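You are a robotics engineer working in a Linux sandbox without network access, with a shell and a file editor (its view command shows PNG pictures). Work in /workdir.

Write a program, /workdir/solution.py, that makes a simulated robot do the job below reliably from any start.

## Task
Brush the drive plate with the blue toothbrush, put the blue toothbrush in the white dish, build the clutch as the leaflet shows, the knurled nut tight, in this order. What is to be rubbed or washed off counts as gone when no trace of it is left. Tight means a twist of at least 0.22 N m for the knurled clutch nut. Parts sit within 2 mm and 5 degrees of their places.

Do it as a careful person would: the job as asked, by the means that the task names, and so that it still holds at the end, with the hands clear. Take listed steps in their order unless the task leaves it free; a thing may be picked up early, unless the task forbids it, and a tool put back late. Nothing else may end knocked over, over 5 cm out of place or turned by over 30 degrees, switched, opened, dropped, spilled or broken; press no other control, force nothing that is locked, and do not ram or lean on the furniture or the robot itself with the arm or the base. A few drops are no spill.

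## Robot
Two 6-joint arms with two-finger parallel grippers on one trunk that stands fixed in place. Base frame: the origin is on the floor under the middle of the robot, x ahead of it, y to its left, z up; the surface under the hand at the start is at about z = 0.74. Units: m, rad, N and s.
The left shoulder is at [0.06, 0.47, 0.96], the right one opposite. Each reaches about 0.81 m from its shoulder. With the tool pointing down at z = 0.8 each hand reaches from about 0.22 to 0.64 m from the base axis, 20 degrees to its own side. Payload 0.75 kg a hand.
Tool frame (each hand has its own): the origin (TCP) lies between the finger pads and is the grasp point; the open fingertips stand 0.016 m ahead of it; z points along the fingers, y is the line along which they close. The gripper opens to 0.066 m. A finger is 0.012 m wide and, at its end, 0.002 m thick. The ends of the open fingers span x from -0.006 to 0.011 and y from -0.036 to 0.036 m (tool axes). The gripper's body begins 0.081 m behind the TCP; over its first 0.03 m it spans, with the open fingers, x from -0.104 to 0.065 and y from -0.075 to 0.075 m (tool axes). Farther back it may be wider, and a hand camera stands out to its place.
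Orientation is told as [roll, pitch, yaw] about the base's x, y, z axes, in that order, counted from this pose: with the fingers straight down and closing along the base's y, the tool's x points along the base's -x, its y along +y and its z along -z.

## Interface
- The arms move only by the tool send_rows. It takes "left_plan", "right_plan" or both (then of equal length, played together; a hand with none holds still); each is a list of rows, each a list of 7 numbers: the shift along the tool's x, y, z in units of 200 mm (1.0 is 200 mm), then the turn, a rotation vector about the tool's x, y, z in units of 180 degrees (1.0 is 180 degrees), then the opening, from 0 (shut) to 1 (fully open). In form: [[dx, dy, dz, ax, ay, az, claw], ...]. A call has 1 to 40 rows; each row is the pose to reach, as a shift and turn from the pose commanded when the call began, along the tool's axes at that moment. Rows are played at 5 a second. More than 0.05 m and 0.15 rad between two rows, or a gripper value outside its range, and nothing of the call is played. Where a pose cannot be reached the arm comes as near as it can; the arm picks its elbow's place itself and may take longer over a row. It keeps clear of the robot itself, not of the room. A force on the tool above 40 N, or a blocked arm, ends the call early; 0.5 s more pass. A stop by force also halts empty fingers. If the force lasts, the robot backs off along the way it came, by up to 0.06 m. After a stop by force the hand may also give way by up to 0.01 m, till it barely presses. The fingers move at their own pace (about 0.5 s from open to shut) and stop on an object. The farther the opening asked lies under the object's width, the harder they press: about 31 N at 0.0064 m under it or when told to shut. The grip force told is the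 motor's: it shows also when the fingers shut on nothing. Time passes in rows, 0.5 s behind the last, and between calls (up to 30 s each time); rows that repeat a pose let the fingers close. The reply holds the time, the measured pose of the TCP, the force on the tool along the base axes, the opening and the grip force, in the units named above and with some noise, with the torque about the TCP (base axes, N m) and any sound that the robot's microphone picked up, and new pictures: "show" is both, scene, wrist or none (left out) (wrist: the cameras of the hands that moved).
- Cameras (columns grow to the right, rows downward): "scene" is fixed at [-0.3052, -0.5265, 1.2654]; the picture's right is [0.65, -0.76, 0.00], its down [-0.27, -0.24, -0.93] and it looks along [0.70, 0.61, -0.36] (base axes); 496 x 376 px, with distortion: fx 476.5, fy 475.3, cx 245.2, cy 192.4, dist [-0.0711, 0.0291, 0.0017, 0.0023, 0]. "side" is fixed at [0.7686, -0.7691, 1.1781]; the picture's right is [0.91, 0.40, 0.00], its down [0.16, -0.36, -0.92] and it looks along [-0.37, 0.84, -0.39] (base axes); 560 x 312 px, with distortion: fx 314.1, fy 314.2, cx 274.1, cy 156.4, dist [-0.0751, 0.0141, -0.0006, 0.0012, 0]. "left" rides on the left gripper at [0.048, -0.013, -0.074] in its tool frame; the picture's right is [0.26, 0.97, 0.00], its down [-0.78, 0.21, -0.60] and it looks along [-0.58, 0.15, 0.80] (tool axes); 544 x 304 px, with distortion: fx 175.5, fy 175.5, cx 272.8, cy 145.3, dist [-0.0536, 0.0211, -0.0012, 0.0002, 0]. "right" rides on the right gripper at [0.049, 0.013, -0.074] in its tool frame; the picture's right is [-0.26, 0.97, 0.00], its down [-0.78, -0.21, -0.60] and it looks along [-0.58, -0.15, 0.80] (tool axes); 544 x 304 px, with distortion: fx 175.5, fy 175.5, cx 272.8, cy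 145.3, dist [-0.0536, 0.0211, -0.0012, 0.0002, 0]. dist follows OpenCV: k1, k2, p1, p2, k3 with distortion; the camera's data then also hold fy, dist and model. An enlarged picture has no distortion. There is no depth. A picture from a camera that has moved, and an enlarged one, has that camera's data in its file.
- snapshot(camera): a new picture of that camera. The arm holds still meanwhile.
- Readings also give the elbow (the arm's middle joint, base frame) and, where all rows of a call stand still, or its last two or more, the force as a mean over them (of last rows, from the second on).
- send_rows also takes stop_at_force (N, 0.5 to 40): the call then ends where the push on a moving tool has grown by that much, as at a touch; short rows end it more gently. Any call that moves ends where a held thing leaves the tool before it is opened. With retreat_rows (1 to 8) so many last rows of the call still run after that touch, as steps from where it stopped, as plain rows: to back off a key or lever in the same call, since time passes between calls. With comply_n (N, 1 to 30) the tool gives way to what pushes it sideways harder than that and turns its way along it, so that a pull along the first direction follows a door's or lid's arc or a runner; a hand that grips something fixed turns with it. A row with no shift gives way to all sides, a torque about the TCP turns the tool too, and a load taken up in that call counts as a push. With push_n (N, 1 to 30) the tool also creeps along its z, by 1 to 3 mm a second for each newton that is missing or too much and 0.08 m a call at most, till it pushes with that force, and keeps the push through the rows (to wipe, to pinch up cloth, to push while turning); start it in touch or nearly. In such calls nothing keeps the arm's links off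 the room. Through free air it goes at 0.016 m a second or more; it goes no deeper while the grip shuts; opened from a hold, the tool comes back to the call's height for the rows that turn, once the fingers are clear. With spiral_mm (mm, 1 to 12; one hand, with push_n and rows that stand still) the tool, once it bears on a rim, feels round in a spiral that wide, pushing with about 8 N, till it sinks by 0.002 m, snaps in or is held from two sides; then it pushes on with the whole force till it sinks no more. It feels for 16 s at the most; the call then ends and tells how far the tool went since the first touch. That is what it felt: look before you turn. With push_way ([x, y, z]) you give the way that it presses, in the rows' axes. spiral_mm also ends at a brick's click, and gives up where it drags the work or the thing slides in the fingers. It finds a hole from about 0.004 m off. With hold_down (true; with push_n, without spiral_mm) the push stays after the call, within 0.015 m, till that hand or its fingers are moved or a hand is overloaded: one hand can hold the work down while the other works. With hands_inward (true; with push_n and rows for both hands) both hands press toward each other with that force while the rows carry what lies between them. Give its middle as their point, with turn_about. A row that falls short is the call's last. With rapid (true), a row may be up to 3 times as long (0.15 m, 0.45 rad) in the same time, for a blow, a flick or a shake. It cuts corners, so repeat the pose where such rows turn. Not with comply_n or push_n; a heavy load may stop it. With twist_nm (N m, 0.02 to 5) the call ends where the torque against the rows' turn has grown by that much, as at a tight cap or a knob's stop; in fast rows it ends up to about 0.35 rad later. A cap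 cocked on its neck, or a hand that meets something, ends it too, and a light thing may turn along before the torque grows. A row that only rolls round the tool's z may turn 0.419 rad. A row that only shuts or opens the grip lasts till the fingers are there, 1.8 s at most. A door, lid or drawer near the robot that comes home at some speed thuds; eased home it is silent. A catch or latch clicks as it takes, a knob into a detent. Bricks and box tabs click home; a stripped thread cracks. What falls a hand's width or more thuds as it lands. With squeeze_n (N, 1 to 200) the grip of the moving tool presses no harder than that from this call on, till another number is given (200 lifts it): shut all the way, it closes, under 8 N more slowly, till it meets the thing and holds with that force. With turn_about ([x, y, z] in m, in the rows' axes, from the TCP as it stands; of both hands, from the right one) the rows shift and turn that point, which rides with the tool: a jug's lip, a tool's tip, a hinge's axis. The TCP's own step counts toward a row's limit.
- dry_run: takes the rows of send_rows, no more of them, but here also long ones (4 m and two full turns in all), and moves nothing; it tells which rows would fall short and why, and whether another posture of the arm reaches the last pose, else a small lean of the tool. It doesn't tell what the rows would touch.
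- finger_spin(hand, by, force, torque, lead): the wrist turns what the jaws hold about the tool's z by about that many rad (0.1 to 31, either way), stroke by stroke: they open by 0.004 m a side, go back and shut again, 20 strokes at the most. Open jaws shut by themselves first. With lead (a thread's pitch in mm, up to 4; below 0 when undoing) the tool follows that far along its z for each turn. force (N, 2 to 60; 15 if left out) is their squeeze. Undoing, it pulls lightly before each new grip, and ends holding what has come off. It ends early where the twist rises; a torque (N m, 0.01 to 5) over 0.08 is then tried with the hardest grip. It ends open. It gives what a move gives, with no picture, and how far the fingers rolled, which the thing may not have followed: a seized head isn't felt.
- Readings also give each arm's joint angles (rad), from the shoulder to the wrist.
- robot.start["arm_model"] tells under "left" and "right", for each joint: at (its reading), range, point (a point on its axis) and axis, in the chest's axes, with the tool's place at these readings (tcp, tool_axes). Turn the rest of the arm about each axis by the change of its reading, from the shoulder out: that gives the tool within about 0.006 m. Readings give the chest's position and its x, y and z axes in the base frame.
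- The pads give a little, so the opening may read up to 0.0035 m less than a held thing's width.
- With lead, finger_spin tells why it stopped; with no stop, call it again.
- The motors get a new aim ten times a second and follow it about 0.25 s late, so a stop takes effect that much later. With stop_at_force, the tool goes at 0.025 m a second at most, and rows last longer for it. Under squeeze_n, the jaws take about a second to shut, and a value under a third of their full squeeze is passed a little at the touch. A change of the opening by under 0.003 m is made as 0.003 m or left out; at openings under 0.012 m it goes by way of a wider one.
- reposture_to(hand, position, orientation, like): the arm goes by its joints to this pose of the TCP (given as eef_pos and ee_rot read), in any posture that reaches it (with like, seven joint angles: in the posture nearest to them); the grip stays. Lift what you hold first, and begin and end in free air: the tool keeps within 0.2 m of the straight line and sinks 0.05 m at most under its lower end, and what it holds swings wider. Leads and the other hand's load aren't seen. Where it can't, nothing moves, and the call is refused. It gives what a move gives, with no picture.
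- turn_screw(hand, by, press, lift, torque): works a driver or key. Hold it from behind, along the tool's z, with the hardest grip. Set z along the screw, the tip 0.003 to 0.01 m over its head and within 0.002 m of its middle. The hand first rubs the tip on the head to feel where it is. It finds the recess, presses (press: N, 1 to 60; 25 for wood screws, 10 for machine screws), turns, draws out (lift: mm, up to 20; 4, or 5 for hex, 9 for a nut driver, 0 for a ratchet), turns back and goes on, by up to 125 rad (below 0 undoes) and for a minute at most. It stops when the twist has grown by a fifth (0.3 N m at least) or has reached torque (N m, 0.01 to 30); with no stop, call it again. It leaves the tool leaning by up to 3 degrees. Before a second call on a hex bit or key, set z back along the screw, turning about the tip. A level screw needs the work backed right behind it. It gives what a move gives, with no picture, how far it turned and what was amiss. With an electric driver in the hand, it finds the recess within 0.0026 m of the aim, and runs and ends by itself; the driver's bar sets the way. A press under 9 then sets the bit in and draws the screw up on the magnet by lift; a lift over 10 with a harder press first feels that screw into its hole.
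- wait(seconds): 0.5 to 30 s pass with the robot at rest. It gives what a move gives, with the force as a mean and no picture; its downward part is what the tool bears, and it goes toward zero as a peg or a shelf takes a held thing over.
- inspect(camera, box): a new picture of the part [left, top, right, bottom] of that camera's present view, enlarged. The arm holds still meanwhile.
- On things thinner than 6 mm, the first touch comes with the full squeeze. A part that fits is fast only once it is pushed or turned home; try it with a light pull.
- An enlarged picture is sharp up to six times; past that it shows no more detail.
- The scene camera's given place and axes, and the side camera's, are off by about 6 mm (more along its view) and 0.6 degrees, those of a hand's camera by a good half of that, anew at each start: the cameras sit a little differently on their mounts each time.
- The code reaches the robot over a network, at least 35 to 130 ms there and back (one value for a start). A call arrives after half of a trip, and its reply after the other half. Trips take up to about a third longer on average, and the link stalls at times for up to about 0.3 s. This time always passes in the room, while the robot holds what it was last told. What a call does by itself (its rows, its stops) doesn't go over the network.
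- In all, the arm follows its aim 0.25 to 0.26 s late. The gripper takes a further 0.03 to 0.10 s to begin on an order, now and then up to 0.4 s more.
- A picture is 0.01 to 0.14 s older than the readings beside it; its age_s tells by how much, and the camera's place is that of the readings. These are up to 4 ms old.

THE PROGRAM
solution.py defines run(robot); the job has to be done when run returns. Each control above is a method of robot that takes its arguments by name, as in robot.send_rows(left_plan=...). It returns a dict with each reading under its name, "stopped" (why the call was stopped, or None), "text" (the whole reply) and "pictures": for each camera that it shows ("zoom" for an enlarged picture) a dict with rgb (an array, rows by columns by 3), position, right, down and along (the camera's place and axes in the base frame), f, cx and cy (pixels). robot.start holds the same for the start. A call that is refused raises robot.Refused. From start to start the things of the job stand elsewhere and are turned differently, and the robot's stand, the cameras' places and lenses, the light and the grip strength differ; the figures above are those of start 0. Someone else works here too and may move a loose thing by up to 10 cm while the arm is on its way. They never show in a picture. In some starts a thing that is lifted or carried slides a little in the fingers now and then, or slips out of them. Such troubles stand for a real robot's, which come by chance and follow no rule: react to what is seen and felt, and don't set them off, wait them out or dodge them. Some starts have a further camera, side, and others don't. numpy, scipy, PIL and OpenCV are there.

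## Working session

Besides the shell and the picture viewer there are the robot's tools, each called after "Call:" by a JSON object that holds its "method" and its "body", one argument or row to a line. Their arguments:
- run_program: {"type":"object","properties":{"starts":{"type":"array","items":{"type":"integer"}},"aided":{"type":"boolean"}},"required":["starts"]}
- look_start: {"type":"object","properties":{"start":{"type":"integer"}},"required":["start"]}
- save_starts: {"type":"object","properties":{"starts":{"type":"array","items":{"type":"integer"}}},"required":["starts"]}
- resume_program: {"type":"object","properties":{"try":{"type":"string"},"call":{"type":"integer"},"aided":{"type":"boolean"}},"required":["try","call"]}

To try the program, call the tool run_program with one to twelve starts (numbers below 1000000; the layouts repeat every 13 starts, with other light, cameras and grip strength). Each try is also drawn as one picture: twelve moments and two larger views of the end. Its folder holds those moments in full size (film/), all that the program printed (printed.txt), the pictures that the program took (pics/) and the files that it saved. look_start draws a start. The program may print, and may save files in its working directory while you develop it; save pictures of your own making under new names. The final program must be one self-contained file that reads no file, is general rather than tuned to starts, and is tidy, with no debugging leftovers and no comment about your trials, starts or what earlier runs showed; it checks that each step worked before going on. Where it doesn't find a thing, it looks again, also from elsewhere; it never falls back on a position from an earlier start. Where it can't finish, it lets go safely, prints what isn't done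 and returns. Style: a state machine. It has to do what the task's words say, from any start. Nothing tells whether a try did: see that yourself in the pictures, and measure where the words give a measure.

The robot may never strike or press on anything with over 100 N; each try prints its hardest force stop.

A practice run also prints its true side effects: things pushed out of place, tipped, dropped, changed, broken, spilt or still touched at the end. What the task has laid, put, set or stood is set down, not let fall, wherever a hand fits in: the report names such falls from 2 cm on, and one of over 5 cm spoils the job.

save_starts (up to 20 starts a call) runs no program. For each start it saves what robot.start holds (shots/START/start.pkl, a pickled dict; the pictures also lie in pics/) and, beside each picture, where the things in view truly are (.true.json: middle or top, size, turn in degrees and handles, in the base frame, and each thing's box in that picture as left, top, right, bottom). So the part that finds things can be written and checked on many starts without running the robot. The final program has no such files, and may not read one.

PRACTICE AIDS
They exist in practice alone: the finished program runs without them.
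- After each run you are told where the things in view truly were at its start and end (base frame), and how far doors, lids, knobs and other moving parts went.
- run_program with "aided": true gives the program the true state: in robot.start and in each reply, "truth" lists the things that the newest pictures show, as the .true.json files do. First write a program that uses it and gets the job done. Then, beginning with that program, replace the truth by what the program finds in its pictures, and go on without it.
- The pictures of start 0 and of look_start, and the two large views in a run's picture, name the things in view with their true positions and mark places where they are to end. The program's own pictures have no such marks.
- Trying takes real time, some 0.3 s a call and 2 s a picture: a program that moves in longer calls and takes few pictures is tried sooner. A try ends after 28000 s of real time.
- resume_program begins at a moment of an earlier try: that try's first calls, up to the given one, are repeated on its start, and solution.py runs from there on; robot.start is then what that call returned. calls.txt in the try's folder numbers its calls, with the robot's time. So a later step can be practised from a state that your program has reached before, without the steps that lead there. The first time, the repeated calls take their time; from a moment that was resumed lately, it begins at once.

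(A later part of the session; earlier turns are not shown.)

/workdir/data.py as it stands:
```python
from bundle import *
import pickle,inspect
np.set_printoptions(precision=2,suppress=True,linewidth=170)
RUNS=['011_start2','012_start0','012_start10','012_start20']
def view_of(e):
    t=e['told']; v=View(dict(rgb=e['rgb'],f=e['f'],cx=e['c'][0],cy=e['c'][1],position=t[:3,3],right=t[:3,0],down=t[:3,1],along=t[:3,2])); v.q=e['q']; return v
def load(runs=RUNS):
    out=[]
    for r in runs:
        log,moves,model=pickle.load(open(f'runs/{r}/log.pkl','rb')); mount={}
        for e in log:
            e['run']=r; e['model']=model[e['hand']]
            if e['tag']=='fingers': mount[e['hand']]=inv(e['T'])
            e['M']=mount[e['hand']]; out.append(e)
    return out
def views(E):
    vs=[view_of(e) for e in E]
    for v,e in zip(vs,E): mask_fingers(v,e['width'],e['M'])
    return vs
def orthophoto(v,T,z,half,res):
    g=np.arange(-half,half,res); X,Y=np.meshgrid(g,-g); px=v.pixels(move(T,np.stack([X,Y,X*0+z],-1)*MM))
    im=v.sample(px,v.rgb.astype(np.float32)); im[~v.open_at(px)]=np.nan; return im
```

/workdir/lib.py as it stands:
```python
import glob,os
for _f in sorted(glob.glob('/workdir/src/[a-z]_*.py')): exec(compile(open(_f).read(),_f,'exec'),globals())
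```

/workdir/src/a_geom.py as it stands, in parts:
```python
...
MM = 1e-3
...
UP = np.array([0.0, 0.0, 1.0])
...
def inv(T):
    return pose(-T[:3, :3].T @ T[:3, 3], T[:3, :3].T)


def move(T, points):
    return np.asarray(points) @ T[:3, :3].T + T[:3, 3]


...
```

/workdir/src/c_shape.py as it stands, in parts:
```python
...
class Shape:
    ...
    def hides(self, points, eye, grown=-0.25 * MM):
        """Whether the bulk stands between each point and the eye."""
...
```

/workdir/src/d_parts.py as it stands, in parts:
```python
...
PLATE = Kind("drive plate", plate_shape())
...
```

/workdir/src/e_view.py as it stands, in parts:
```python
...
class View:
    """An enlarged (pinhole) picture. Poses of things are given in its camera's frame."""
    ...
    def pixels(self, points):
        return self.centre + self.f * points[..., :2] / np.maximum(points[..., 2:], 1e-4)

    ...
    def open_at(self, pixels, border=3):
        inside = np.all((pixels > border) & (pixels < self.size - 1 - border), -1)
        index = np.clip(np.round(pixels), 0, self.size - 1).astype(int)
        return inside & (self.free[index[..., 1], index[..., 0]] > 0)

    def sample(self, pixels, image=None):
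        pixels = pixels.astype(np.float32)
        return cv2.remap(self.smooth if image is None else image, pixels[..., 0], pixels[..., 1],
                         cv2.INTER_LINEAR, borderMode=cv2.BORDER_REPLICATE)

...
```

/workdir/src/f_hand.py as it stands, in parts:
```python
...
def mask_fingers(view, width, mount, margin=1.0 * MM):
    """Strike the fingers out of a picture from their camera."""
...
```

```bash
cd /workdir && cat > o5.py <<'E'
from lib import *
import pickle,warnings,sys; warnings.simplefilter('ignore')
np.set_printoptions(precision=2,suppress=True,linewidth=170)
def view_of(e):
    t=e['told']; v=View(dict(rgb=e['rgb'],f=e['f'],cx=e['c'][0],cy=e['c'][1],position=t[:3,3],right=t[:3,0],down=t[:3,1],along=t[:3,2])); v.q=e['q']; mask_fingers(v,e['width'],e['M']); return v
def log(r): return pickle.load(open(f'/workdir/runs/{r}/log.pkl','rb'))['log']
def ortho(v,T,z=6.15,half=66,res=.3,hide=True):
    g=np.arange(-half,half,res); X,Y=np.meshgrid(g,-g); P=np.stack([X,Y,X*0+z],-1)*MM; px=v.pixels(move(T,P))
    im=v.sample(px,v.rgb.astype(np.float32)); im[~v.open_at(px)]=np.nan
    if hide: im[PLATE.shape.hides(P.reshape(-1,3)+UP*.003,inv(T)[:3,3],.002).reshape(X.shape)]=np.nan
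    return im
def nb(a,s):
    m=np.isfinite(a).astype(np.float32); return np.where(m>0,cv2.GaussianBlur(np.nan_to_num(a),(0,0),s)/cv2.GaussianBlur(m,(0,0),s),np.nan)
g=np.arange(-66,66,.3); X,Y=np.meshgrid(g,-g); RR=np.hypot(X,Y); ring=(RR>26)&(RR<56)
if __name__=='__main__':
    rows=[[],[]]
    for r in sys.argv[1:]:
        E=[e for e in log(r) if e['tag'] in('sight_drive plate','watch')][:8]; O=[ortho(view_of(e),e['Ts'][0]) for e in E]
        m=np.nanmedian([a/np.nanmean(a[ring],0) for a in O],0); rows[0].append(np.nan_to_num(m*110))
        c=np.nanmedian([(lambda c:c-np.nanmedian(c[ring]))(np.log(nb(a,5)[...,0]+3)-np.log(nb(a,5)[...,2]+3)) for a in O],0); rows[1].append(np.nan_to_num(128+700*c)[...,None]*np.ones(3))
    cv2.imwrite('v/a.png',np.vstack([np.hstack(r) for r in rows])[:,:,::-1].clip(0,255).astype(np.uint8))
E
python3 o5.py 021_start0 021_start2 021_start7 021_start10
```

```text
(no output)
```

View /workdir/v/a.png

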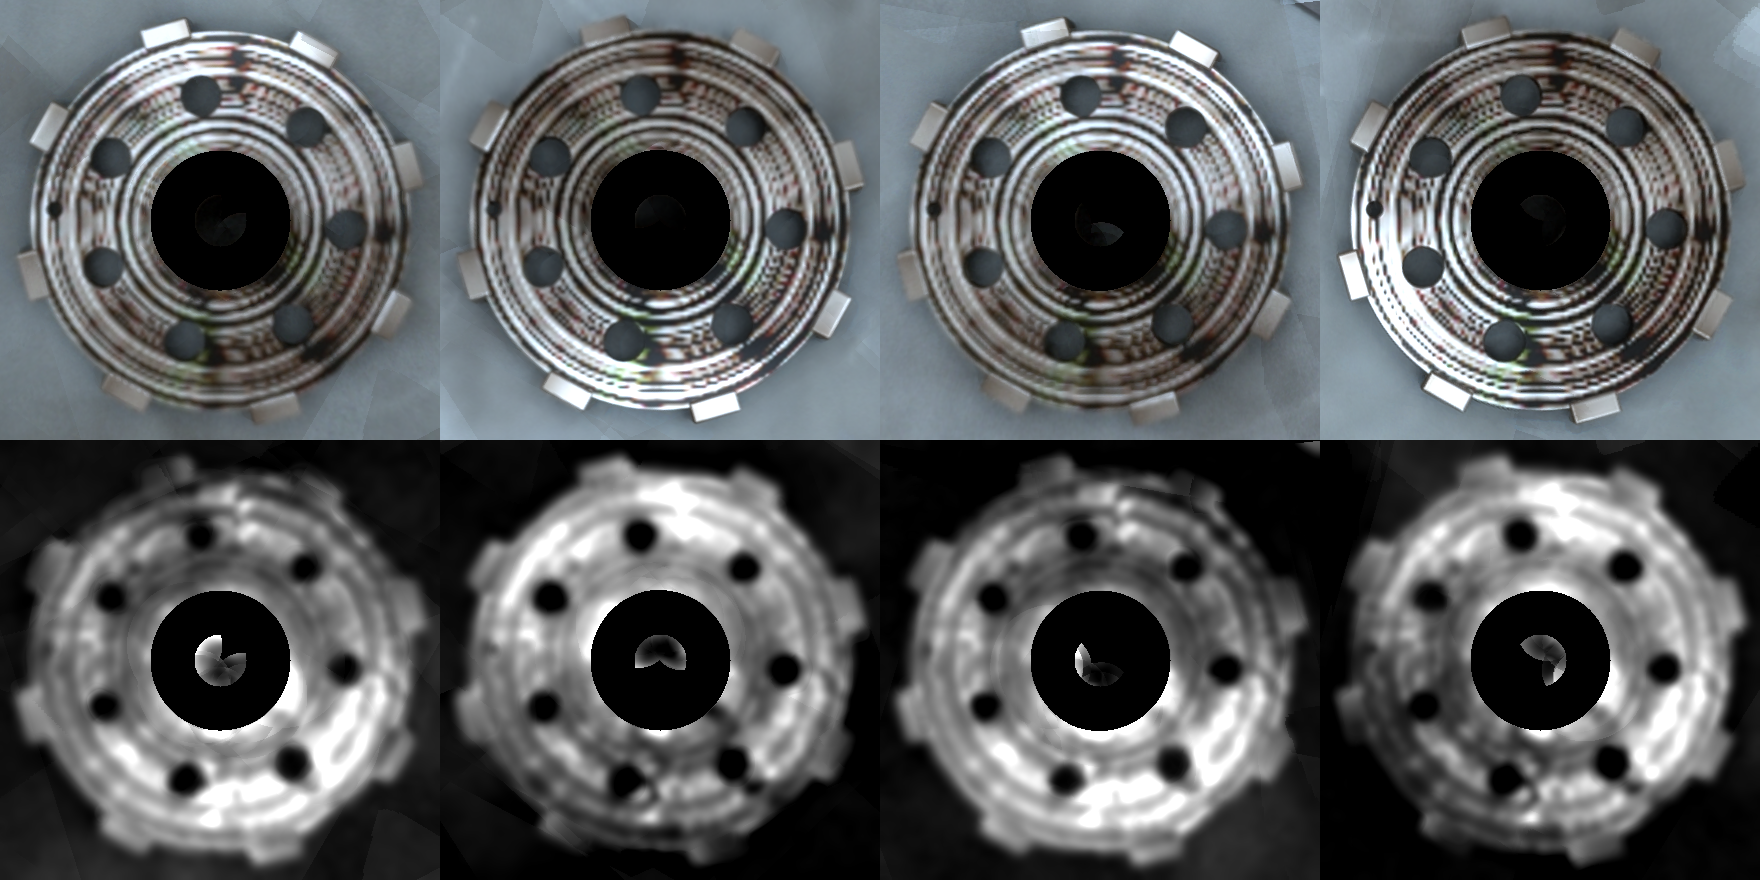

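```bash
cd /workdir && ls v | head -50; cat o3.py | cut -c1-300; ls runs/00[2-7]*/pics | head -40; ls runs/020_start7 | tr '\n' ' '
```

```text
a.png
from data import *
import warnings,sys; warnings.simplefilter('ignore')
def nb(a,s):
    m=np.isfinite(a).astype(np.float32); return np.where(m>0,cv2.GaussianBlur(np.nan_to_num(a),(0,0),s)/cv2.GaussianBlur(m,(0,0),s),np.nan)
ims=[]
for r in sys.argv[1:]:
    E=[e for e in pickle.load(open(f'runs/{r}/log.pkl','rb'))['log'] if e['tag']=='drive plate']; vs=views(E)
    o=[orthophoto(v,e['Ts'][0],6.15,66,.3) for v,e in zip(vs,E)]
    R=[np.log(nb(b,4)+3)-np.log(nb(a,4)+3) for a,b in zip(o[:5],o[5:])]
    R=[x-np.nanmedian(x,(0,1)) for x in R]
    ims=[np.nan_to_num(128+350*x) for x in R+[np.nanmedian(R,0)]]
cv2.imwrite('v/a.png',(np.vstack([np.hstack(ims[:3]),np.hstack(ims[3:])])[:,:,::-1]).clip(0,255).astype(np.uint8))
runs/002_start10/pics:
000_left.json
000_left.png
000_right.json
000_right.png
000_scene.json
000_scene.png
000_side.json
000_side.png
001_zoom.json
001_zoom.png
002_zoom.json
002_zoom.png
003_zoom.json
003_zoom.png
004_zoom.json
004_zoom.png
005_zoom.json
005_zoom.png
006_zoom.json
006_zoom.png
007_zoom.json
007_zoom.png
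008_zoom.json
008_zoom.png
009_zoom.json
009_zoom.png
010_zoom.json
010_zoom.png
011_zoom.json
011_zoom.png
012_zoom.json
012_zoom.png
013_zoom.json
013_zoom.png
014_zoom.json
014_zoom.png

runs/003_start10/pics:
000_left.json
calls.txt d001_survey.png d002_survey.png d003_survey.png d004_survey.png d005_survey.png d006_survey.png d007_survey.png d008_survey.png d009_survey.png d010_survey.png d011_survey.png d012_survey.png d013_before.png d014_before.png d015_driveplate.png d016_driveplate.png d017_driveplate.png d018_driveplate.png d019_driveplate.png d020_brush.png d021_brush.png d022_brush.png d023_brush.png d024_dish.png d025_dish.png d026_overbrush.png d027_heldbrush.png d028_heldside.png d029_probed.png d030_held.png d031_between.png d032_held.png d033_between.png d034_held.png d035_between.png d036_dishafter.png d037_driveplate.png d038_driveplate.png d039_driveplate.png d040_driveplate.png d041_driveplate.png d042_after.png d043_after.png film film.png log.pkl out.txt pics printed.txt solution.py 
```

```bash
cd /workdir && python3 o3.py 020_start7; cp v/a.png v/b.png; python3 o3.py 020_start10; python3 - <<'E'
import cv2,numpy as np
a,b=cv2.imread('v/a.png'),cv2.imread('v/b.png'); cv2.imwrite('v/a.png',cv2.resize(np.vstack([b,a]),None,fx=.8,fy=.8,interpolation=cv2.INTER_AREA))
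E
cut -c1-200 runs/020_start7/out.txt | tail -40
```

```text
    [([0.342, -0.132, 0.771], 55.0, 173), ([0.356, -0.05, 0.757], 122.0, 0)]
lane 0.0 -0.05 True 197.8
  down [ -0.74 -48.14   3.49] [0.4 0.7 1.7] [-0.12  0.08  0.03] 0.0084 
  rubbed [ -1.73 -49.04   3.44] [-3.9 -3.2  0.7] [ 0.04 -0.09 -0.03] 0.0084 
    [([0.353, -0.14, 0.771], 55.0, 174), ([0.356, -0.05, 0.757], 122.0, 0)]
lane 50.0 -0.025 True 212.7
  down [ -1.83 -23.25   0.4 ] [-2.  -0.3  2.8] [-0.1   0.18  0.05] 0.0084 
  rubbed [ -1.5  -24.42   2.09] [-3.7 -3.6  0.6] [ 0.02 -0.12 -0.06] 0.0084 
    [([0.399, -0.115, 0.768], 105.0, 172), ([0.356, -0.05, 0.757], 122.0, 0)]
lane 50.0 -0.037 True 233.1
  down [ -1.9  -36.25   2.81] [-0.2 -1.2  1.3] [-0.03  0.14  0.04] 0.0084 
  rubbed [  0.01 -36.68   4.26] [-5.  -2.3  0.3] [ 0.09 -0.09 -0.07] 0.0084 
    [([0.412, -0.112, 0.768], 105.0, 172), ([0.356, -0.05, 0.757], 122.0, 0)]
lane 50.0 -0.05 True 246.0
  down [ -0.78 -47.75   0.76] [-2.4 -1.7  1.4] [-0.06  0.15  0.06] 0.0084 
  rubbed [  1.16 -50.3    3.39] [-4.8 -3.4  1. ] [ 0.1  -0.1  -0.04] 0.0084 
    [([0.422, -0.108, 0.767], 105.0, 171), ([0.356, -0.05, 0.757], 122.0, 0)]
lane -50.0 0.025 True 265.0
  down [-1.13 25.76  3.39] [1.1 0.7 1. ] [-0.09  0.06 -0.06] 0.0084 
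  rubbed [ 2.62 22.84  3.04] [-1.8 -4.9  1.6] [0.05 0.01 0.03] 0.0084 
    [([0.282, -0.032, 0.769], 4.0, 172), ([0.357, -0.051, 0.757], 122.0, 0)]
lane -50.0 0.037 True 285.6
  down [-0.01 36.75  3.91] [-0.2  0.4  2. ] [-0.09  0.1  -0.09] 0.0084 
  rubbed [-0.11 35.6   2.18] [-2.2 -5.2  1.4] [ 0.13 -0.06  0.04] 0.0084 
    [([0.28, -0.021, 0.767], 5.0, 172), ([0.357, -0.051, 0.757], 122.0, 0)]
lane -50.0 0.05 True 298.6
  down [-2.   48.67  0.95] [-0.4 -1.7  1.3] [-0.1   0.08  0.  ] 0.0084 
  rubbed [ 0.81 48.99  2.97] [-2.  -7.   0.8] [ 0.12 -0.05  0.03] 0.0084 
    [([0.28, -0.008, 0.767], 4.0, 172), ([0.357, -0.051, 0.757], 122.0, 0)]
  near [-39.39  -0.67   3.38] [-2.7 -3.3  1.1] [ 0.1  -0.05 -0.01] 0.0084 
  near [-40.17  12.87   4.49] [-2.8 -3.5  0.8] [ 0.12 -0.08  0.04] 0.0084 
  near [-39.07 -11.45   3.7 ] [-1.5 -2.7  1.2] [ 0.08 -0.12  0.02] 0.0084 
[{'name': 'blue toothbrush', 'centre': [0.301, -0.15, 0.797], 'size': [0.19, 0.016, 0.015], 'yaw': 55.0, 'tilt': 171, 'foot_top_z': [0.781, 0.814]}] [ 315.21 -156.91  797.83   -1.84    3.2    52.44]
put [-9.2 -3.2 24.8] [{'name': 'blue toothbrush', 'centre': [0.449, -0.311, 0.764], 'size': [0.19, 0.016, 0.015], 'yaw': 104.0, 'tilt': 169, 'foot_top_z': [0.747, 0.78]}]
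[{'name': 'blue toothbrush', 'centre': [0.449, -0.311, 0.763], 'size': [0.19, 0.016, 0.015], 'yaw': 105.0, 'tilt': 175, 'foot_top_z': [0.749, 0.778]}]
 sight drive plate 0.31 0.71 243 innov [-0.01  0.13 -0.08  0.19 -0.15 -1.53]
 sight drive plate 0.36 0.70 227 innov [ 1.24  0.43  0.17 -0.03  0.12 -0.08]
 sight drive plate 0.41 0.78 267 innov [-0.84  0.66 -0.19  0.13 -0.39 -0.04]
 sight drive plate 0.36 0.68 216 innov [-0.2  -0.56  0.09 -0.26  0.08 -0.05]
 sight drive plate 0.39 0.76 240 innov [-0.15 -0.14 -0.11  0.22 -0.   -0.04]
```

View /workdir/v/a.png

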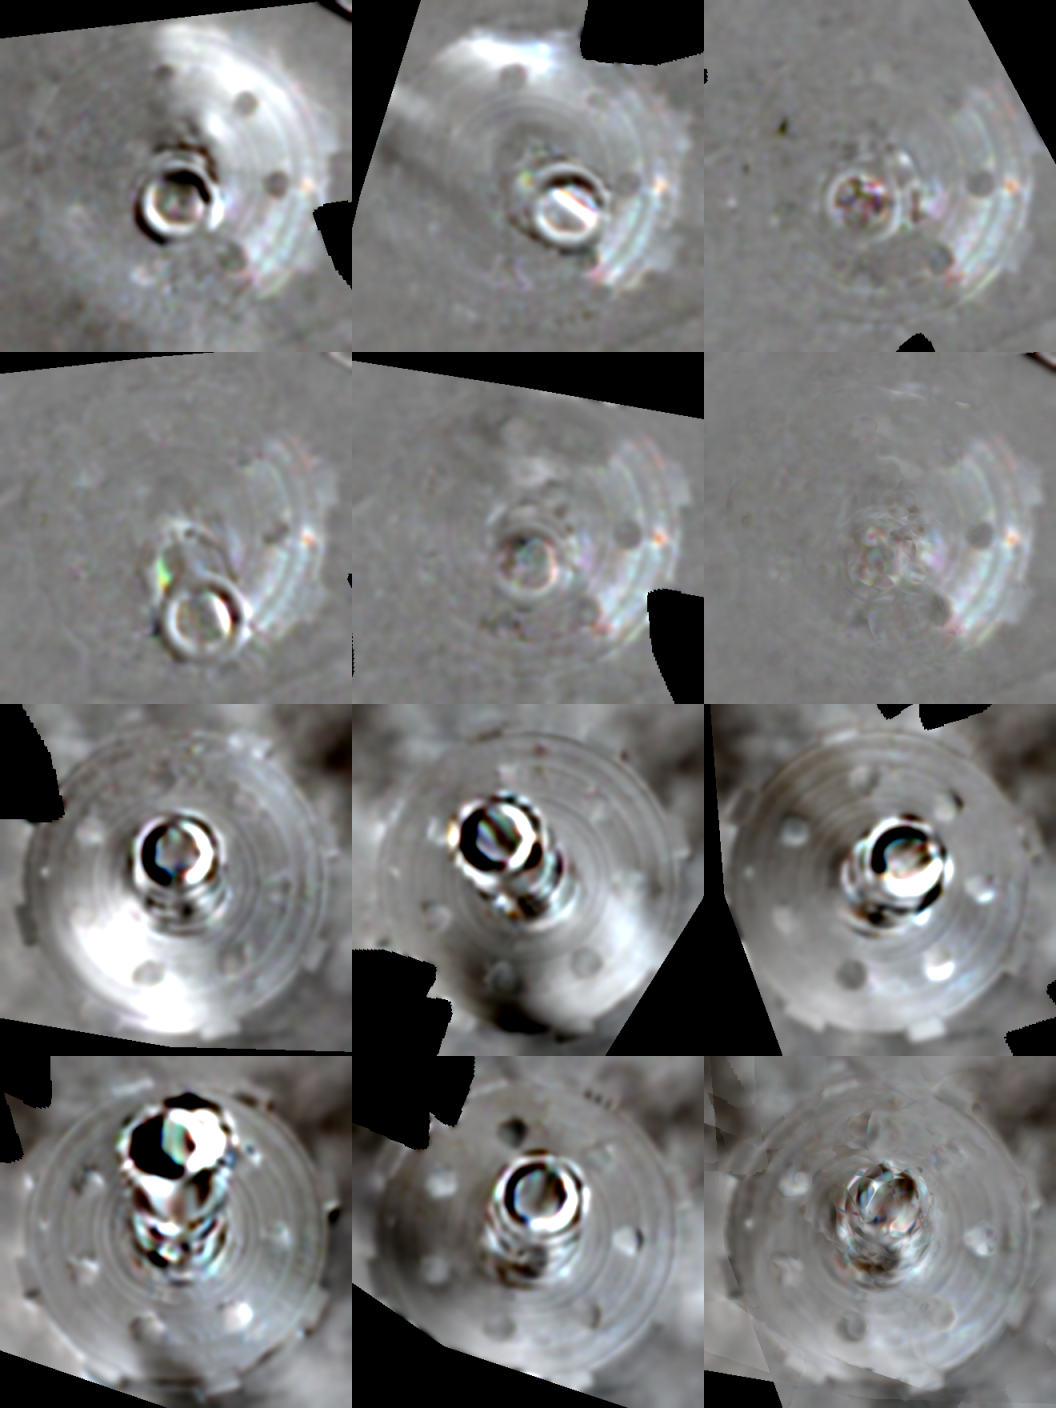

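```bash
cd /workdir && for r in 0 2; do echo START $r; awk '/== spring cover/,0' runs/021_start$r/out.txt | cut -c1-175 | grep -v "TEXT stops so far: [0-9]*, the hardest at [0-9]* N$" | head -75; done
```

```text
START 0
== spring cover 871.4
  104 sight spring cover 0.50 0.95 247 [ 0.69  1.78 -0.04 -0.02 -0.07 -0.07] 
 plan t 0 h  -1 s0.385 | t 0 h  -1 s0.533 0.1 w40 False
  105 sight spring cover 0.50 0.93 227 [ 0.14  0.02  0.   -0.05 -0.13 -0.  ] 
  take [0.79 0.25 1.45] [ 0.2 -0.4  1.3] w58.0
  take [ 1.05 -0.02  0.08] [0.4 0.7 1.9] w58.0
  closed [ 0.74 -0.11  0.08] [3.1 0.2 0.4] w38.2
  106 hold spring cover 0.20 0.88 175 [ 2.01  1.07  0.55 -0.13 -0.18  0.  ] w38.2
  107 hold spring cover 0.35 0.77 153 [-0.04  0.41 -0.95 -0.09 -0.2   0.02] w38.2
  108 hold spring cover 0.34 0.68 137 [-0.12  0.19 -0.31  0.1  -0.09 -0.06] w38.2
  109 sight jig 0.42 0.84 38 [ 0.44 -0.24 -0.6  -0.18 -0.12 -0.29] 
  peck [ 1.03  1.25 -0.4 ] [0. 0. 0.] [0. 0. 0.] [-1.5 -0.1 12. ] w38.2
  peck [-0.13  0.53 -5.43] [ 0.  -0.2  0. ] [-0.51 -0.63  0.  ] [0.6 0.2 2.2] w38.2
  settle [-0.53  1.06 -0.1 ] [-4.8  1.2  4.5] w38.2
  110 sight spring cover 0.40 0.88 229 [ 1.4   0.82  0.23  0.01 -0.41  0.  ] 
  TRUTH spring cover [([-1, 1, 84], 128.0, 0)]
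== knurled nut 924.3
  111 sight knurled nut 0.54 0.89 88 [-0.04 -0.58  0.19 -0.   -0.01 -0.03] 
 plan t 0 h -16 s0.416 | t 0 h  -1 s0.535 0.0 w35 False
  112 sight knurled nut 0.50 0.76 76 [-0.14  0.04  0.06 -0.01 -0.01 -0.01] 
  take [-3.87  2.12 -2.26] [-2.7  1.3  2.4] w52.9
  take [-0.54 -0.05 -0.2 ] [-0.5 -0.1  1.7] w52.9
  closed [-0.18  0.46 -0.1 ] [ 0.5 -0.2 -0.4] w32.8
  113 hold knurled nut 0.47 0.81 67 [ 0.29 -0.56  0.42 -0.05 -0.51  0.23] w32.8
  114 hold knurled nut 0.48 0.78 64 [-0.54  0.17  0.39  0.23  0.15  0.08] w32.8
range 165.48975367373535 -104.5102463262645
  115 hold knurled nut 0.34 0.71 58 [ 0.11 -1.15  0.26 -0.   -0.06  0.04] w32.8
  116 sight jig 0.40 0.94 45 [-0.03  1.01  0.38 -0.18 -0.18 -0.15] 
  peck [-0.15 -1.1  -5.02] [0. 0. 0.] [0. 0. 0.] [ 2.8 -1.6  3.3] w32.8
entered True
  down [-0.05 -1.1  97.48] [ 1.1 -1.5  3.9]
  TRUTH knurled nut [([0, 0, 104], 174.0, 0)]
  turn 0 0.12 True [ 0.28 -1.11 96.59] yaw 92 [ 4.9 -3.8 -4. ] [-0.04 -0.01  0.02] w32.8 979.3
  TRUTH knurled nut [([0, 0, 103], -95.0, 0)]
  regrip [-0.81 -0.02 96.94] yaw -0 [ 2.2 -1.  -0.3] [ 0.01  0.   -0.03] w32.4 986.7
  turn 1 0.12 True [-1.22 -1.44 95.7 ] yaw 92 [ 6.  -4.5  0.9] [-0.14  0.25  0.06] w32.4 995.5
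  regrip [-0.67  0.54 93.85] yaw -0 [ 4.3 -1.6 -0.7] [ 0.17  0.12 -0.02] w32.4 1002.9
  turn 2 0.12 True [-1.27 -1.52 92.7 ] yaw 92 [ 1.8 -2.  -0.1] [-0.45 -0.12  0.05] w32.4 1012.5
  TRUTH knurled nut [([0, 0, 102], 85.0, 0)]
  regrip [-0.71  0.76 92.44] yaw -0 [ 3.2 -1.2  0.3] [ 0.17  0.17 -0.02] w32.8 1019.9
  turn 3 0.12 True [-1.55 -1.76 91.41] yaw 92 [ 5.1 -3.6 -1.6] [-0.29  0.11  0.11] w32.4 1028.7
  regrip [-0.69  1.23 90.96] yaw -0 [-0.8  0.3 -0.6] [-0.08 -0.15  0.01] w32.8 1036.1
  turn 4 0.12 True [-1.8  -1.75 90.01] yaw 92 [ 1.2 -0.9 -1.2] [-0.43 -0.18  0.08] w32.4 1045.3
  TRUTH knurled nut [([0, 0, 100], -95.0, 0)]
  regrip [-0.76  0.82 90.36] yaw -0 [ 4.7 -3.2 -0.2] [0.02 0.09 0.05] w32.4 1052.7
  turn 5 0.12 True [-1.47 -1.73 89.2 ] yaw 92 [-1.6  1.1 -2.2] [-0.46 -0.24  0.05] w32.4 1061.5
  regrip [-0.69  0.87 89.64] yaw -0 [ 4.8 -3.   1.2] [0.22 0.32 0.06] w32.4 1068.9
  turn 6 0.12 True [-1.79 -1.71 88.7 ] yaw 92 [ 2.5 -2.  -2.8] [-0.33 -0.04  0.04] w32.4 1078.5
  TRUTH knurled nut [([0, 0, 98], 85.0, 0)]
  regrip [-0.26 -0.56 90.37] yaw -0 [ 2.2 -1.6  0.3] [ 0.07 -0.17  0.03] w32.8 1085.9
   TEXT stopped in row 13 (left hand): the torque grew by the amount asked; the commanded pose is now the measured one
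  turn 7 0.12 False [-0.17 -1.41 89.43] yaw 123 [ 3.5 -1.1  2.9] [ 0.11  0.33 -0.21] w32.8 1093.8
  TRUTH knurled nut [([0, 0, 97], -154.0, 0)]
   mean [0.15, 0.34, -0.14] [2.7, -2.1, 2.3]
  regrip [-0.67  0.86 92.35] yaw 2 [ 0.5  0.  -0.7] [-0.12  0.09  0.  ] w34.6 1101.8
   TEXT stopped in row 10 (left hand): the torque grew by the amount asked; the commanded pose is now the measured one
  turn 8 0.2 False [-0.25  1.5  92.66] yaw -12 [ 3.3 -1.6  1.4] [ 0.08  0.44 -0.12] w32.8 1104.8
  TRUTH knurled nut [([0, 0, 97], -155.0, 0)]
   mean [0.0, 0.31, -0.13] [2.7, -1.9, 0.9]
  regrip [-0.76  0.69 92.43] yaw 1 [-2.7  2.3 -0.4] [-0.16  0.08 -0.02] w34.6 1110.1
   TEXT stopped in row 16 (left hand): the torque grew by the amount asked; the commanded pose is now the measured one
  turn 9 0.3 False [ 0.13  0.47 92.56] yaw -22 [ 3.8 -2.4  2.1] [0.21 0.44 0.  ] w32.4 1114.8
  TRUTH knurled nut [([0, 0, 97], -165.0, 0)]
   mean [0.13, 0.46, -0.01] [3.5, -3.2, 2.0]
  regrip [-0.67  0.43 92.86] yaw 1 [0.3 1.  3.6] [-0.01  0.28  0.04] w35.3 1120.3
   TEXT stopped in row 23 (left hand): the torque grew by the amount asked; the commanded pose is now the measured one
  turn 10 0.4 False [ 0.39  1.23 92.78] yaw -33 [ 3.2 -1.1  0.9] [ 0.01  0.23 -0.06] w32.4 1127.1
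  TRUTH knurled nut [([0, 0, 97], -176.0, 0)]
   mean [0.22, 0.41, -0.09] [3.4, -2.5, 3.6]
  regrip [-0.92  1.25 91.65] yaw 1 [ 3.4 -1.8  2.2] [-0.02  0.25  0.1 ] w34.6 1132.6
  turn 11 0.5 True [ 4.02  5.58 91.35] yaw -52 [ 0.6  0.4 -0.7] [0.27 0.17 0.43] w34.2 1142.6
  regrip [-0.56  0.14 92.26] yaw 1 [-1.2  0.1 -0.5] [-0.03 -0.13  0.03] w33.8 1147.2
   TEXT stopped in row 4 (left hand): the torque grew by the amount asked; the commanded pose is now the measured one
  turn 12 0.5 False [-0.39  0.08 92.29] yaw 0 [ 2.8 -2.5  2.3] [0.08 0.15 0.02] w33.8 1148.7
  TRUTH knurled nut [([0, 0, 97], 179.0, 0)]
START 2
== spring cover 799.4
  104 sight spring cover 0.57 0.99 262 [-0.17 -0.32 -0.55 -0.07  0.08  0.01] 
 plan t 0 h  -4 s0.296 | t 0 h  -8 s0.515 0.7 w40 False
  105 sight spring cover 0.52 0.91 224 [ 0.13 -0.11 -0.    0.17  0.48  0.  ] 
  take [ 0.42 -0.51 -0.05] [-0.3 -0.7  1.6] w57.9
  closed [ 1.64 -0.1  -0.32] [ 2.5 -2.1  5. ] w37.9
  106 hold spring cover 0.24 0.83 169 [ 0.61  2.08  0.15  0.18  0.13 -0.12] w37.9
  107 hold spring cover 0.34 0.75 151 [-0.15 -0.3  -0.17 -0.01  0.21 -0.12] w37.9
  108 hold spring cover 0.36 0.76 155 [-0.08 -0.72  0.16 -0.1  -0.05  0.16] w37.9
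  109 sight jig 0.42 0.82 52 [ 0.2   0.24  0.44  0.09 -0.12  0.1 ] 
  peck [ 0.69  0.43 -5.47] [0. 0. 0.] [0. 0. 0.] [ 0.6 -0.1  0.8] w37.9
  settle [ 1.27  0.12 -0.89] [ 0.6 -1.2  4.4] w37.9
  110 sight spring cover 0.41 0.87 233 [-0.85 -0.08 -0.58 -0.06  0.3  -0.  ] 
  TRUTH spring cover [([0, 1, 84], -113.0, 0)]
== knurled nut 846.3
  111 sight knurled nut 0.60 0.89 88 [ 0.35 -0.04  0.25 -0.02  0.01  0.02] 
 plan t 0 h   2 s0.406 | t 0 h  -8 s0.517 0.1 w35 False
  112 sight knurled nut 0.54 0.73 74 [ 0.01  0.34  0.03  0.01 -0.01 -0.  ] 
  take [-0.48 -0.18  0.96] [ 1.  -0.7  1.8] w53.0
  take [-0.84  0.89  0.33] [-1.2  0.1  2.3] w53.0
  closed [-0.35  0.59  0.29] [ 0.  -0.5  0.8] w35.0
  113 hold knurled nut 0.44 0.82 70 [-0.02 -0.45  0.43 -0.29 -0.59  0.09] w35.0
  114 hold knurled nut 0.48 0.79 67 [-0.3   0.66 -0.06  0.77 -0.04  0.1 ] w35.0
range 190.15118366451637 -79.84881633548346
  115 hold knurled nut 0.39 0.72 61 [-0.94  0.02  0.26 -0.25  0.14 -0.12] w35.0
  116 sight jig 0.38 0.88 35 [ 1.26  1.25  0.42  0.34 -0.09  0.17] 
  peck [ 1.27 -0.64  0.1 ] [0. 0. 0.] [0. 0. 0.] [ 0.1 -0.4 13.4] w35.0
  peck [ 0.75 -0.45  0.11] [-0.2  0.   0. ] [-0.64  0.32  0.  ] [-0.8  0.2 13. ] w35.0
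  peck [-0.7  -1.04 -2.71] [-0.2  0.2  0. ] [-1.11  0.54  0.  ] [ 1.8 -1.6  1.3] w35.0
entered True
  down [-0.54 -1.46 97.5 ] [-6.6  3.9  4.5]
  TRUTH knurled nut [([0, 0, 104], -169.0, 0)]
  turn 0 0.12 True [-0.61 -1.1  96.58] yaw 92 [ 0.6 -1.1 -3.3] [-0.09 -0.11  0.02] w35.0 908.5
  TRUTH knurled nut [([0, 0, 103], -77.0, 0)]
  regrip [-0.7  -0.64 94.73] yaw -0 [ 2.6 -0.7  0.2] [-0.16  0.14  0.05] w35.0 915.8
  turn 1 0.12 True [-1.03 -1.41 93.82] yaw 92 [ 4.  -3.   1.7] [-0.04  0.11  0.06] w35.0 925.0
  regrip [-0.78 -0.73 92.53] yaw -0 [ 2.1 -2.8 -0.2] [-0.15  0.24 -0.02] w34.6 932.2
  turn 2 0.12 True [-0.82 -1.38 91.51] yaw 92 [ 4.8 -4.1  0.3] [0.03 0.12 0.06] w34.2 941.8
  TRUTH knurled nut [([0, 0, 102], 115.0, 0)]
  regrip [-0.76 -0.33 89.83] yaw -0 [ 2.3 -2.3  0.3] [-0.06  0.11  0.01] w32.6 949.0
  turn 3 0.12 True [-1.47 -1.53 88.8 ] yaw 92 [ 3.7 -3.5  2.2] [0.13 0.21 0.06] w32.5 957.7
  regrip [-0.99  0.27 88.14] yaw -0 [ 4.2 -2.5  3.3] [0.13 0.46 0.04] w32.5 964.8
  turn 4 0.12 True [-2.  -1.5 87.1] yaw 92 [-0.3 -0.5 -3. ] [-0.2  -0.19  0.02] w32.3 974.7
  TRUTH knurled nut [([0, 0, 100], -55.0, 0)]
  regrip [-0.81 -0.42 89.22] yaw -0 [ 3.5 -1.9  0. ] [-0.03  0.35  0.01] w32.6 981.9
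  turn 5 0.12 True [-1.4  -1.48 88.32] yaw 92 [ 0.1 -0.4 -2. ] [-0.28 -0.15  0.01] w32.6 992.2
  regrip [-1.1   0.28 87.92] yaw -0 [-0.7  1.1  0.7] [-0.29 -0.09  0.01] w32.3 999.6
   TEXT stopped in row 11 (left hand): the torque grew by the amount asked; the commanded pose is now the measured one
  turn 6 0.12 False [-1.34 -2.67 87.18] yaw 138 [ 1.1 -1.1  3.8] [-0.03 -0.12 -0.11] w32.3 1007.3
  TRUTH knurled nut [([0, 0, 98], 170.0, 0)]
   mean [0.04, -0.06, -0.05] [1.9, -1.2, 3.9]
  regrip [-0.67  0.14 90.57] yaw 0 [ 4.1 -3.1  1.3] [ 0.24  0.28 -0.02] w32.6 1015.1
  turn 7 0.2 True [ 0.46 -0.   90.56] yaw -56 [-1.1  0.7  0.5] [0.2  0.11 0.05] w32.5 1022.3
  regrip [-0.74  0.16 91.29] yaw 1 [-0.5  0.9 -0.6] [-0.22  0.25 -0.01] w33.9 1026.9
  turn 8 0.2 True [ 0.04 -0.19 91.26] yaw -56 [-0.4  0.4  0.2] [0.38 0.24 0.05] w32.5 1034.1
  TRUTH knurled nut [([0, 0, 98], 67.0, 0)]
  regrip [-0.91  0.41 91.28] yaw 1 [ 3.1 -2.9  2.9] [0.02 0.38 0.04] w34.2 1038.6
  turn 9 0.2 True [-0.22 -0.8  91.06] yaw -56 [ 2.4 -3.2  2.6] [0.28 0.54 0.09] w32.6 1047.0
  regrip [-0.95  0.98 91.1 ] yaw 0 [ 2.9 -2.9  0.6] [ 0.04  0.25 -0.03] w33.9 1051.4
  turn 10 0.2 True [ 0.76  0.3  90.76] yaw -56 [ 3.4 -1.5  1.8] [ 0.28  0.18 -0.01] w32.5 1058.6
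  TRUTH knurled nut [([0, 0, 97], -22.0, 0)]
  regrip [-0.98  0.18 91.09] yaw 0 [ 2.3 -1.3  0.5] [-0.08  0.32 -0.02] w33.6 1062.9
  turn 11 0.2 True [ 0.4  -0.02 90.86] yaw -56 [ 3.1 -2.1  1.6] [0.53 0.44 0.04] w32.3 1070.5
  regrip [-1.05  1.18 90.7 ] yaw 0 [ 4.5 -3.   1.2] [-0.05  0.39  0.  ] w34.2 1074.7
  turn 12 0.2 True [ 1.17  0.89 90.46] yaw -55 [-1.   0.3  0.5] [0.34 0.15 0.09] w32.6 1082.3
  TRUTH knurled nut [([0, 0, 97], -113.0, 0)]
  regrip [-1.15  0.39 90.6 ] yaw 0 [ 1.7 -1.3  0.1] [-0.18  0.24  0.  ] w33.9 1086.8
   TEXT stopped in row 21 (left hand): the torque grew by the amount asked; the commanded pose is now the measured one
  turn 13 0.2 False [-0.42 -0.55 90.16] yaw -33 [ 2.  -1.2  2.5] [0.28 0.18 0.02] w32.6 1093.1
  TRUTH knurled nut [([0, 0, 97], -136.0, 0)]
   mean [0.16, -0.02, -0.01] [1.2, -0.6, 1.8]
  regrip [-0.96  1.7  90.36] yaw 0 [-1.3 -0.2  4.8] [0.03 0.36 0.  ] w34.6 1098.4
   TEXT stopped in row 9 (left hand): the torque grew by the amount asked; the commanded pose is now the measured one
  turn 14 0.3 False [-0.46  1.53 90.32] yaw -12 [ 2.4 -1.3  2.3] [0.16 0.07 0.01] w34.6 1102.7
  TRUTH knurled nut [([0, 0, 97], -148.0, 0)]
```

```bash
cd /workdir && cat runs/021_start[02]/out.txt | grep "take\|closed\|peck\|disc \[\|settle\|^==" | awk '{printf "%s ", ($1=="=="?"\n" $2 $3:substr($1,1,1))}'; echo; cat runs/021_start[02]/out.txt | grep "closed" | cut -c1-60; cat runs/021_start2/out.txt | grep "peck\|disc \[\|TRUTH" | cut -c1-130 | head -32
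```

```text
frictiondisc t c d T 
steeldisc t c d T 
frictiondisc t t t c d d T 
driveplate t t t t t c p p s 
spring441.4 t t c p s 
spring506.0 t t t c p s 
spring566.6 t t t t t c p p p p s 
spring637.3 t t t c p p p s 
spring703.2 t c p s 
spring756.2 t t c p s 
spring804.0 t t t c p p s 
springcover t t c p p s 
knurlednut t t c p 
frictiondisc t t t t t c d d d T 
steeldisc t c d d d d d T 
frictiondisc t t c d d d d d d T 
driveplate t c p p s 
spring441.7 t t t t t c p s 
spring499.8 t c p s 
spring546.6 t c p s 
spring598.9 t t c p s 
spring647.6 t t c p s 
spring702.7 t t c p s 
spring751.1 t c p s 
springcover t c p s 
knurlednut t t c p p p 
  closed [-1.02  0.21 -0.9 ] [-1.   0.   0.8] w23.4
  closed [ 0.26 -0.2  -0.1 ] [-2.5  3.1 -0.2] w22.0
  closed [-0.22  0.32  0.24] [ 0.3 -0.1  1.1] w23.4
  closed [ 0.65 -1.08  1.49] [ 3.8 -6.6  5.1] w28.4
  closed [ 2.21 -2.03  2.58] [ 3.1 -2.5 -0.1] w10.4
  closed [ 0.73 -0.69 -0.65] [ 6.6 -3.   1.7] w10.4
  closed [ 1.44 -1.89  3.72] [ 2.7 -1.9  0.1] w10.4
  closed [-1.14 -0.9  -1.77] [ 0.2 -1.4  0.6] w10.1
  closed [-0.54  1.13 -0.52] [-0.8 -0.5 -0.4] w10.4
  closed [-0.06  0.27 -0.33] [0.9 0.3 0.3] w10.4
  closed [-0.25  0.61 -0.09] [0.6 0.6 0.7] w10.4
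  closed [ 0.74 -0.11  0.08] [3.1 0.2 0.4] w38.2
  closed [-0.18  0.46 -0.1 ] [ 0.5 -0.2 -0.4] w32.8
  closed [ 0.32 -0.2   1.69] [2.7 0.4 2.3] w23.4
  closed [ 1.76 -1.58  3.95] [-4.1  4.6  0.8] w22.1
  closed [ 0.39  0.08 -0.45] [ 1.7 -0.8  2.8] w23.4
  closed [-0.6  -0.23  0.22] [ 1.6 -3.1  5.1] w28.5
  closed [1.09 0.65 0.72] [-2.1  2.5  0.7] w10.2
  closed [-2.58  1.58 -0.44] [-3.2  1.3  0.3] w10.2
  closed [ 0.38  0.62 -0.13] [-1.  -0.2  0.5] w10.2
  closed [-0.65  1.1   0.19] [ 0.   0.9 -0.5] w10.2
  closed [0.04 0.26 0.07] [ 0.6 -0.1  0.3] w10.2
  closed [0.29 0.34 0.09] [ 0.   1.  -0.1] w10.2
  closed [-0.17 -0.01 -0.79] [ 2.6 -1.   0.3] w10.2
  closed [ 1.64 -0.1  -0.32] [ 2.5 -2.1  5. ] w37.9
  closed [-0.35  0.59  0.29] [ 0.  -0.5  0.8] w35.0
  disc [ 1.43  0.06 -0.59] yaw -0.0 dip 5.0 [ 1.3 -0.8  2. ]
  disc [0.55 0.34 0.47] yaw 0.0 dip 5.0 [ 0.4 -1.   2.5]
  disc [ 0.33 -0.15 -0.07] yaw -0.1 dip 5.0 [ 1.4 -1.2  1.5]
  TRUTH friction disc [([-1, 0, 48], -135.0, 0)]
  disc [ 1.7  -0.78  2.16] yaw 0.2 dip 4.3 [-0.2  0.8  3.6]
  disc [-0.24 -0.55  0.93] yaw 0.1 dip 4.3 [0.6 0.5 1.4]
  disc [-0.01  1.12  1.85] yaw 0.2 dip 4.3 [-2.1  1.8  2.8]
  disc [1.73 0.23 2.  ] yaw 0.3 dip 4.3 [-1.2  1.4  3.1]
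  disc [-0.27 -0.48  1.35] yaw 0.0 dip 4.3 [ 0.5 -0.1  1. ]
  TRUTH steel disc [([0, 1, 51], 150.0, 0)]
  disc [ 0.41 -0.44 -0.78] yaw -0.1 dip 3.2 [ 0.8 -0.4  4.4]
  disc [ 0.62  2.34 -0.62] yaw -0.0 dip 3.2 [-1.9  0.8  3. ]
  disc [ 0.63 -0.44 -0.53] yaw 0.2 dip 3.2 [ 1.1 -1.6  1.9]
  disc [-1.04 -1.13  0.51] yaw -0.1 dip 3.2 [-1.3  0.6  4.3]
  disc [-0.69  0.6  -0.36] yaw -0.2 dip 3.2 [ 1.5 -0.9  2.4]
  disc [ 0.67 -0.25 -0.53] yaw 0.2 dip 3.2 [-0.3  1.5  4.5]
  TRUTH friction disc [([0, 0, 53], -135.0, 0), ([-1, 0, 48], -135.0, 0)]
  peck [-0.12  0.04 -6.29] [0. 0. 0.] [0. 0. 0.] [-0.2  0.  -1.4] w28.5
  peck [ 0.64  0.48 -5.33] [0. 0. 0.] [0. 0. 0.] [ 2.2 -1.3  0.4] w28.5
  TRUTH drive plate [([0, 1, 69], -89.0, 0)]
  peck [ 0.04 -0.23 -2.81] [0. 0. 0.] [0. 0. 0.] [0.  1.1 6.6] w10.2
  TRUTH spring [([-31, -21, 66], -135.0, 0)]
  peck [ 0.44  0.56 -3.  ] [0. 0. 0.] [0. 0. 0.] [ 1.4 -0.3  7.4] w10.2
  TRUTH spring [([-3, -37, 66], -31.0, 0)]
  peck [ 1.06  0.01 -3.08] [0. 0. 0.] [0. 0. 0.] [ 0.2 -0.6  9.8] w10.2
  TRUTH spring [([19, 34, 66], -165.0, 0)]
  peck [ 0.15 -0.42 -2.84] [0. 0. 0.] [0. 0. 0.] [-1.1  0.9  5.6] w10.2
  TRUTH spring [([-37, 11, 66], -135.0, 0)]
  peck [ 0.09 -0.2  -2.83] [0. 0. 0.] [0. 0. 0.] [-0.6  0.5  6.2] w10.2
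  TRUTH spring [([-14, 36, 66], -14.0, 0)]
  peck [ 0.15 -0.28 -2.89] [0. 0. 0.] [0. 0. 0.] [0.2 0.8 5.2] w10.2
  TRUTH spring [([27, -25, 66], -30.0, 0)]
```

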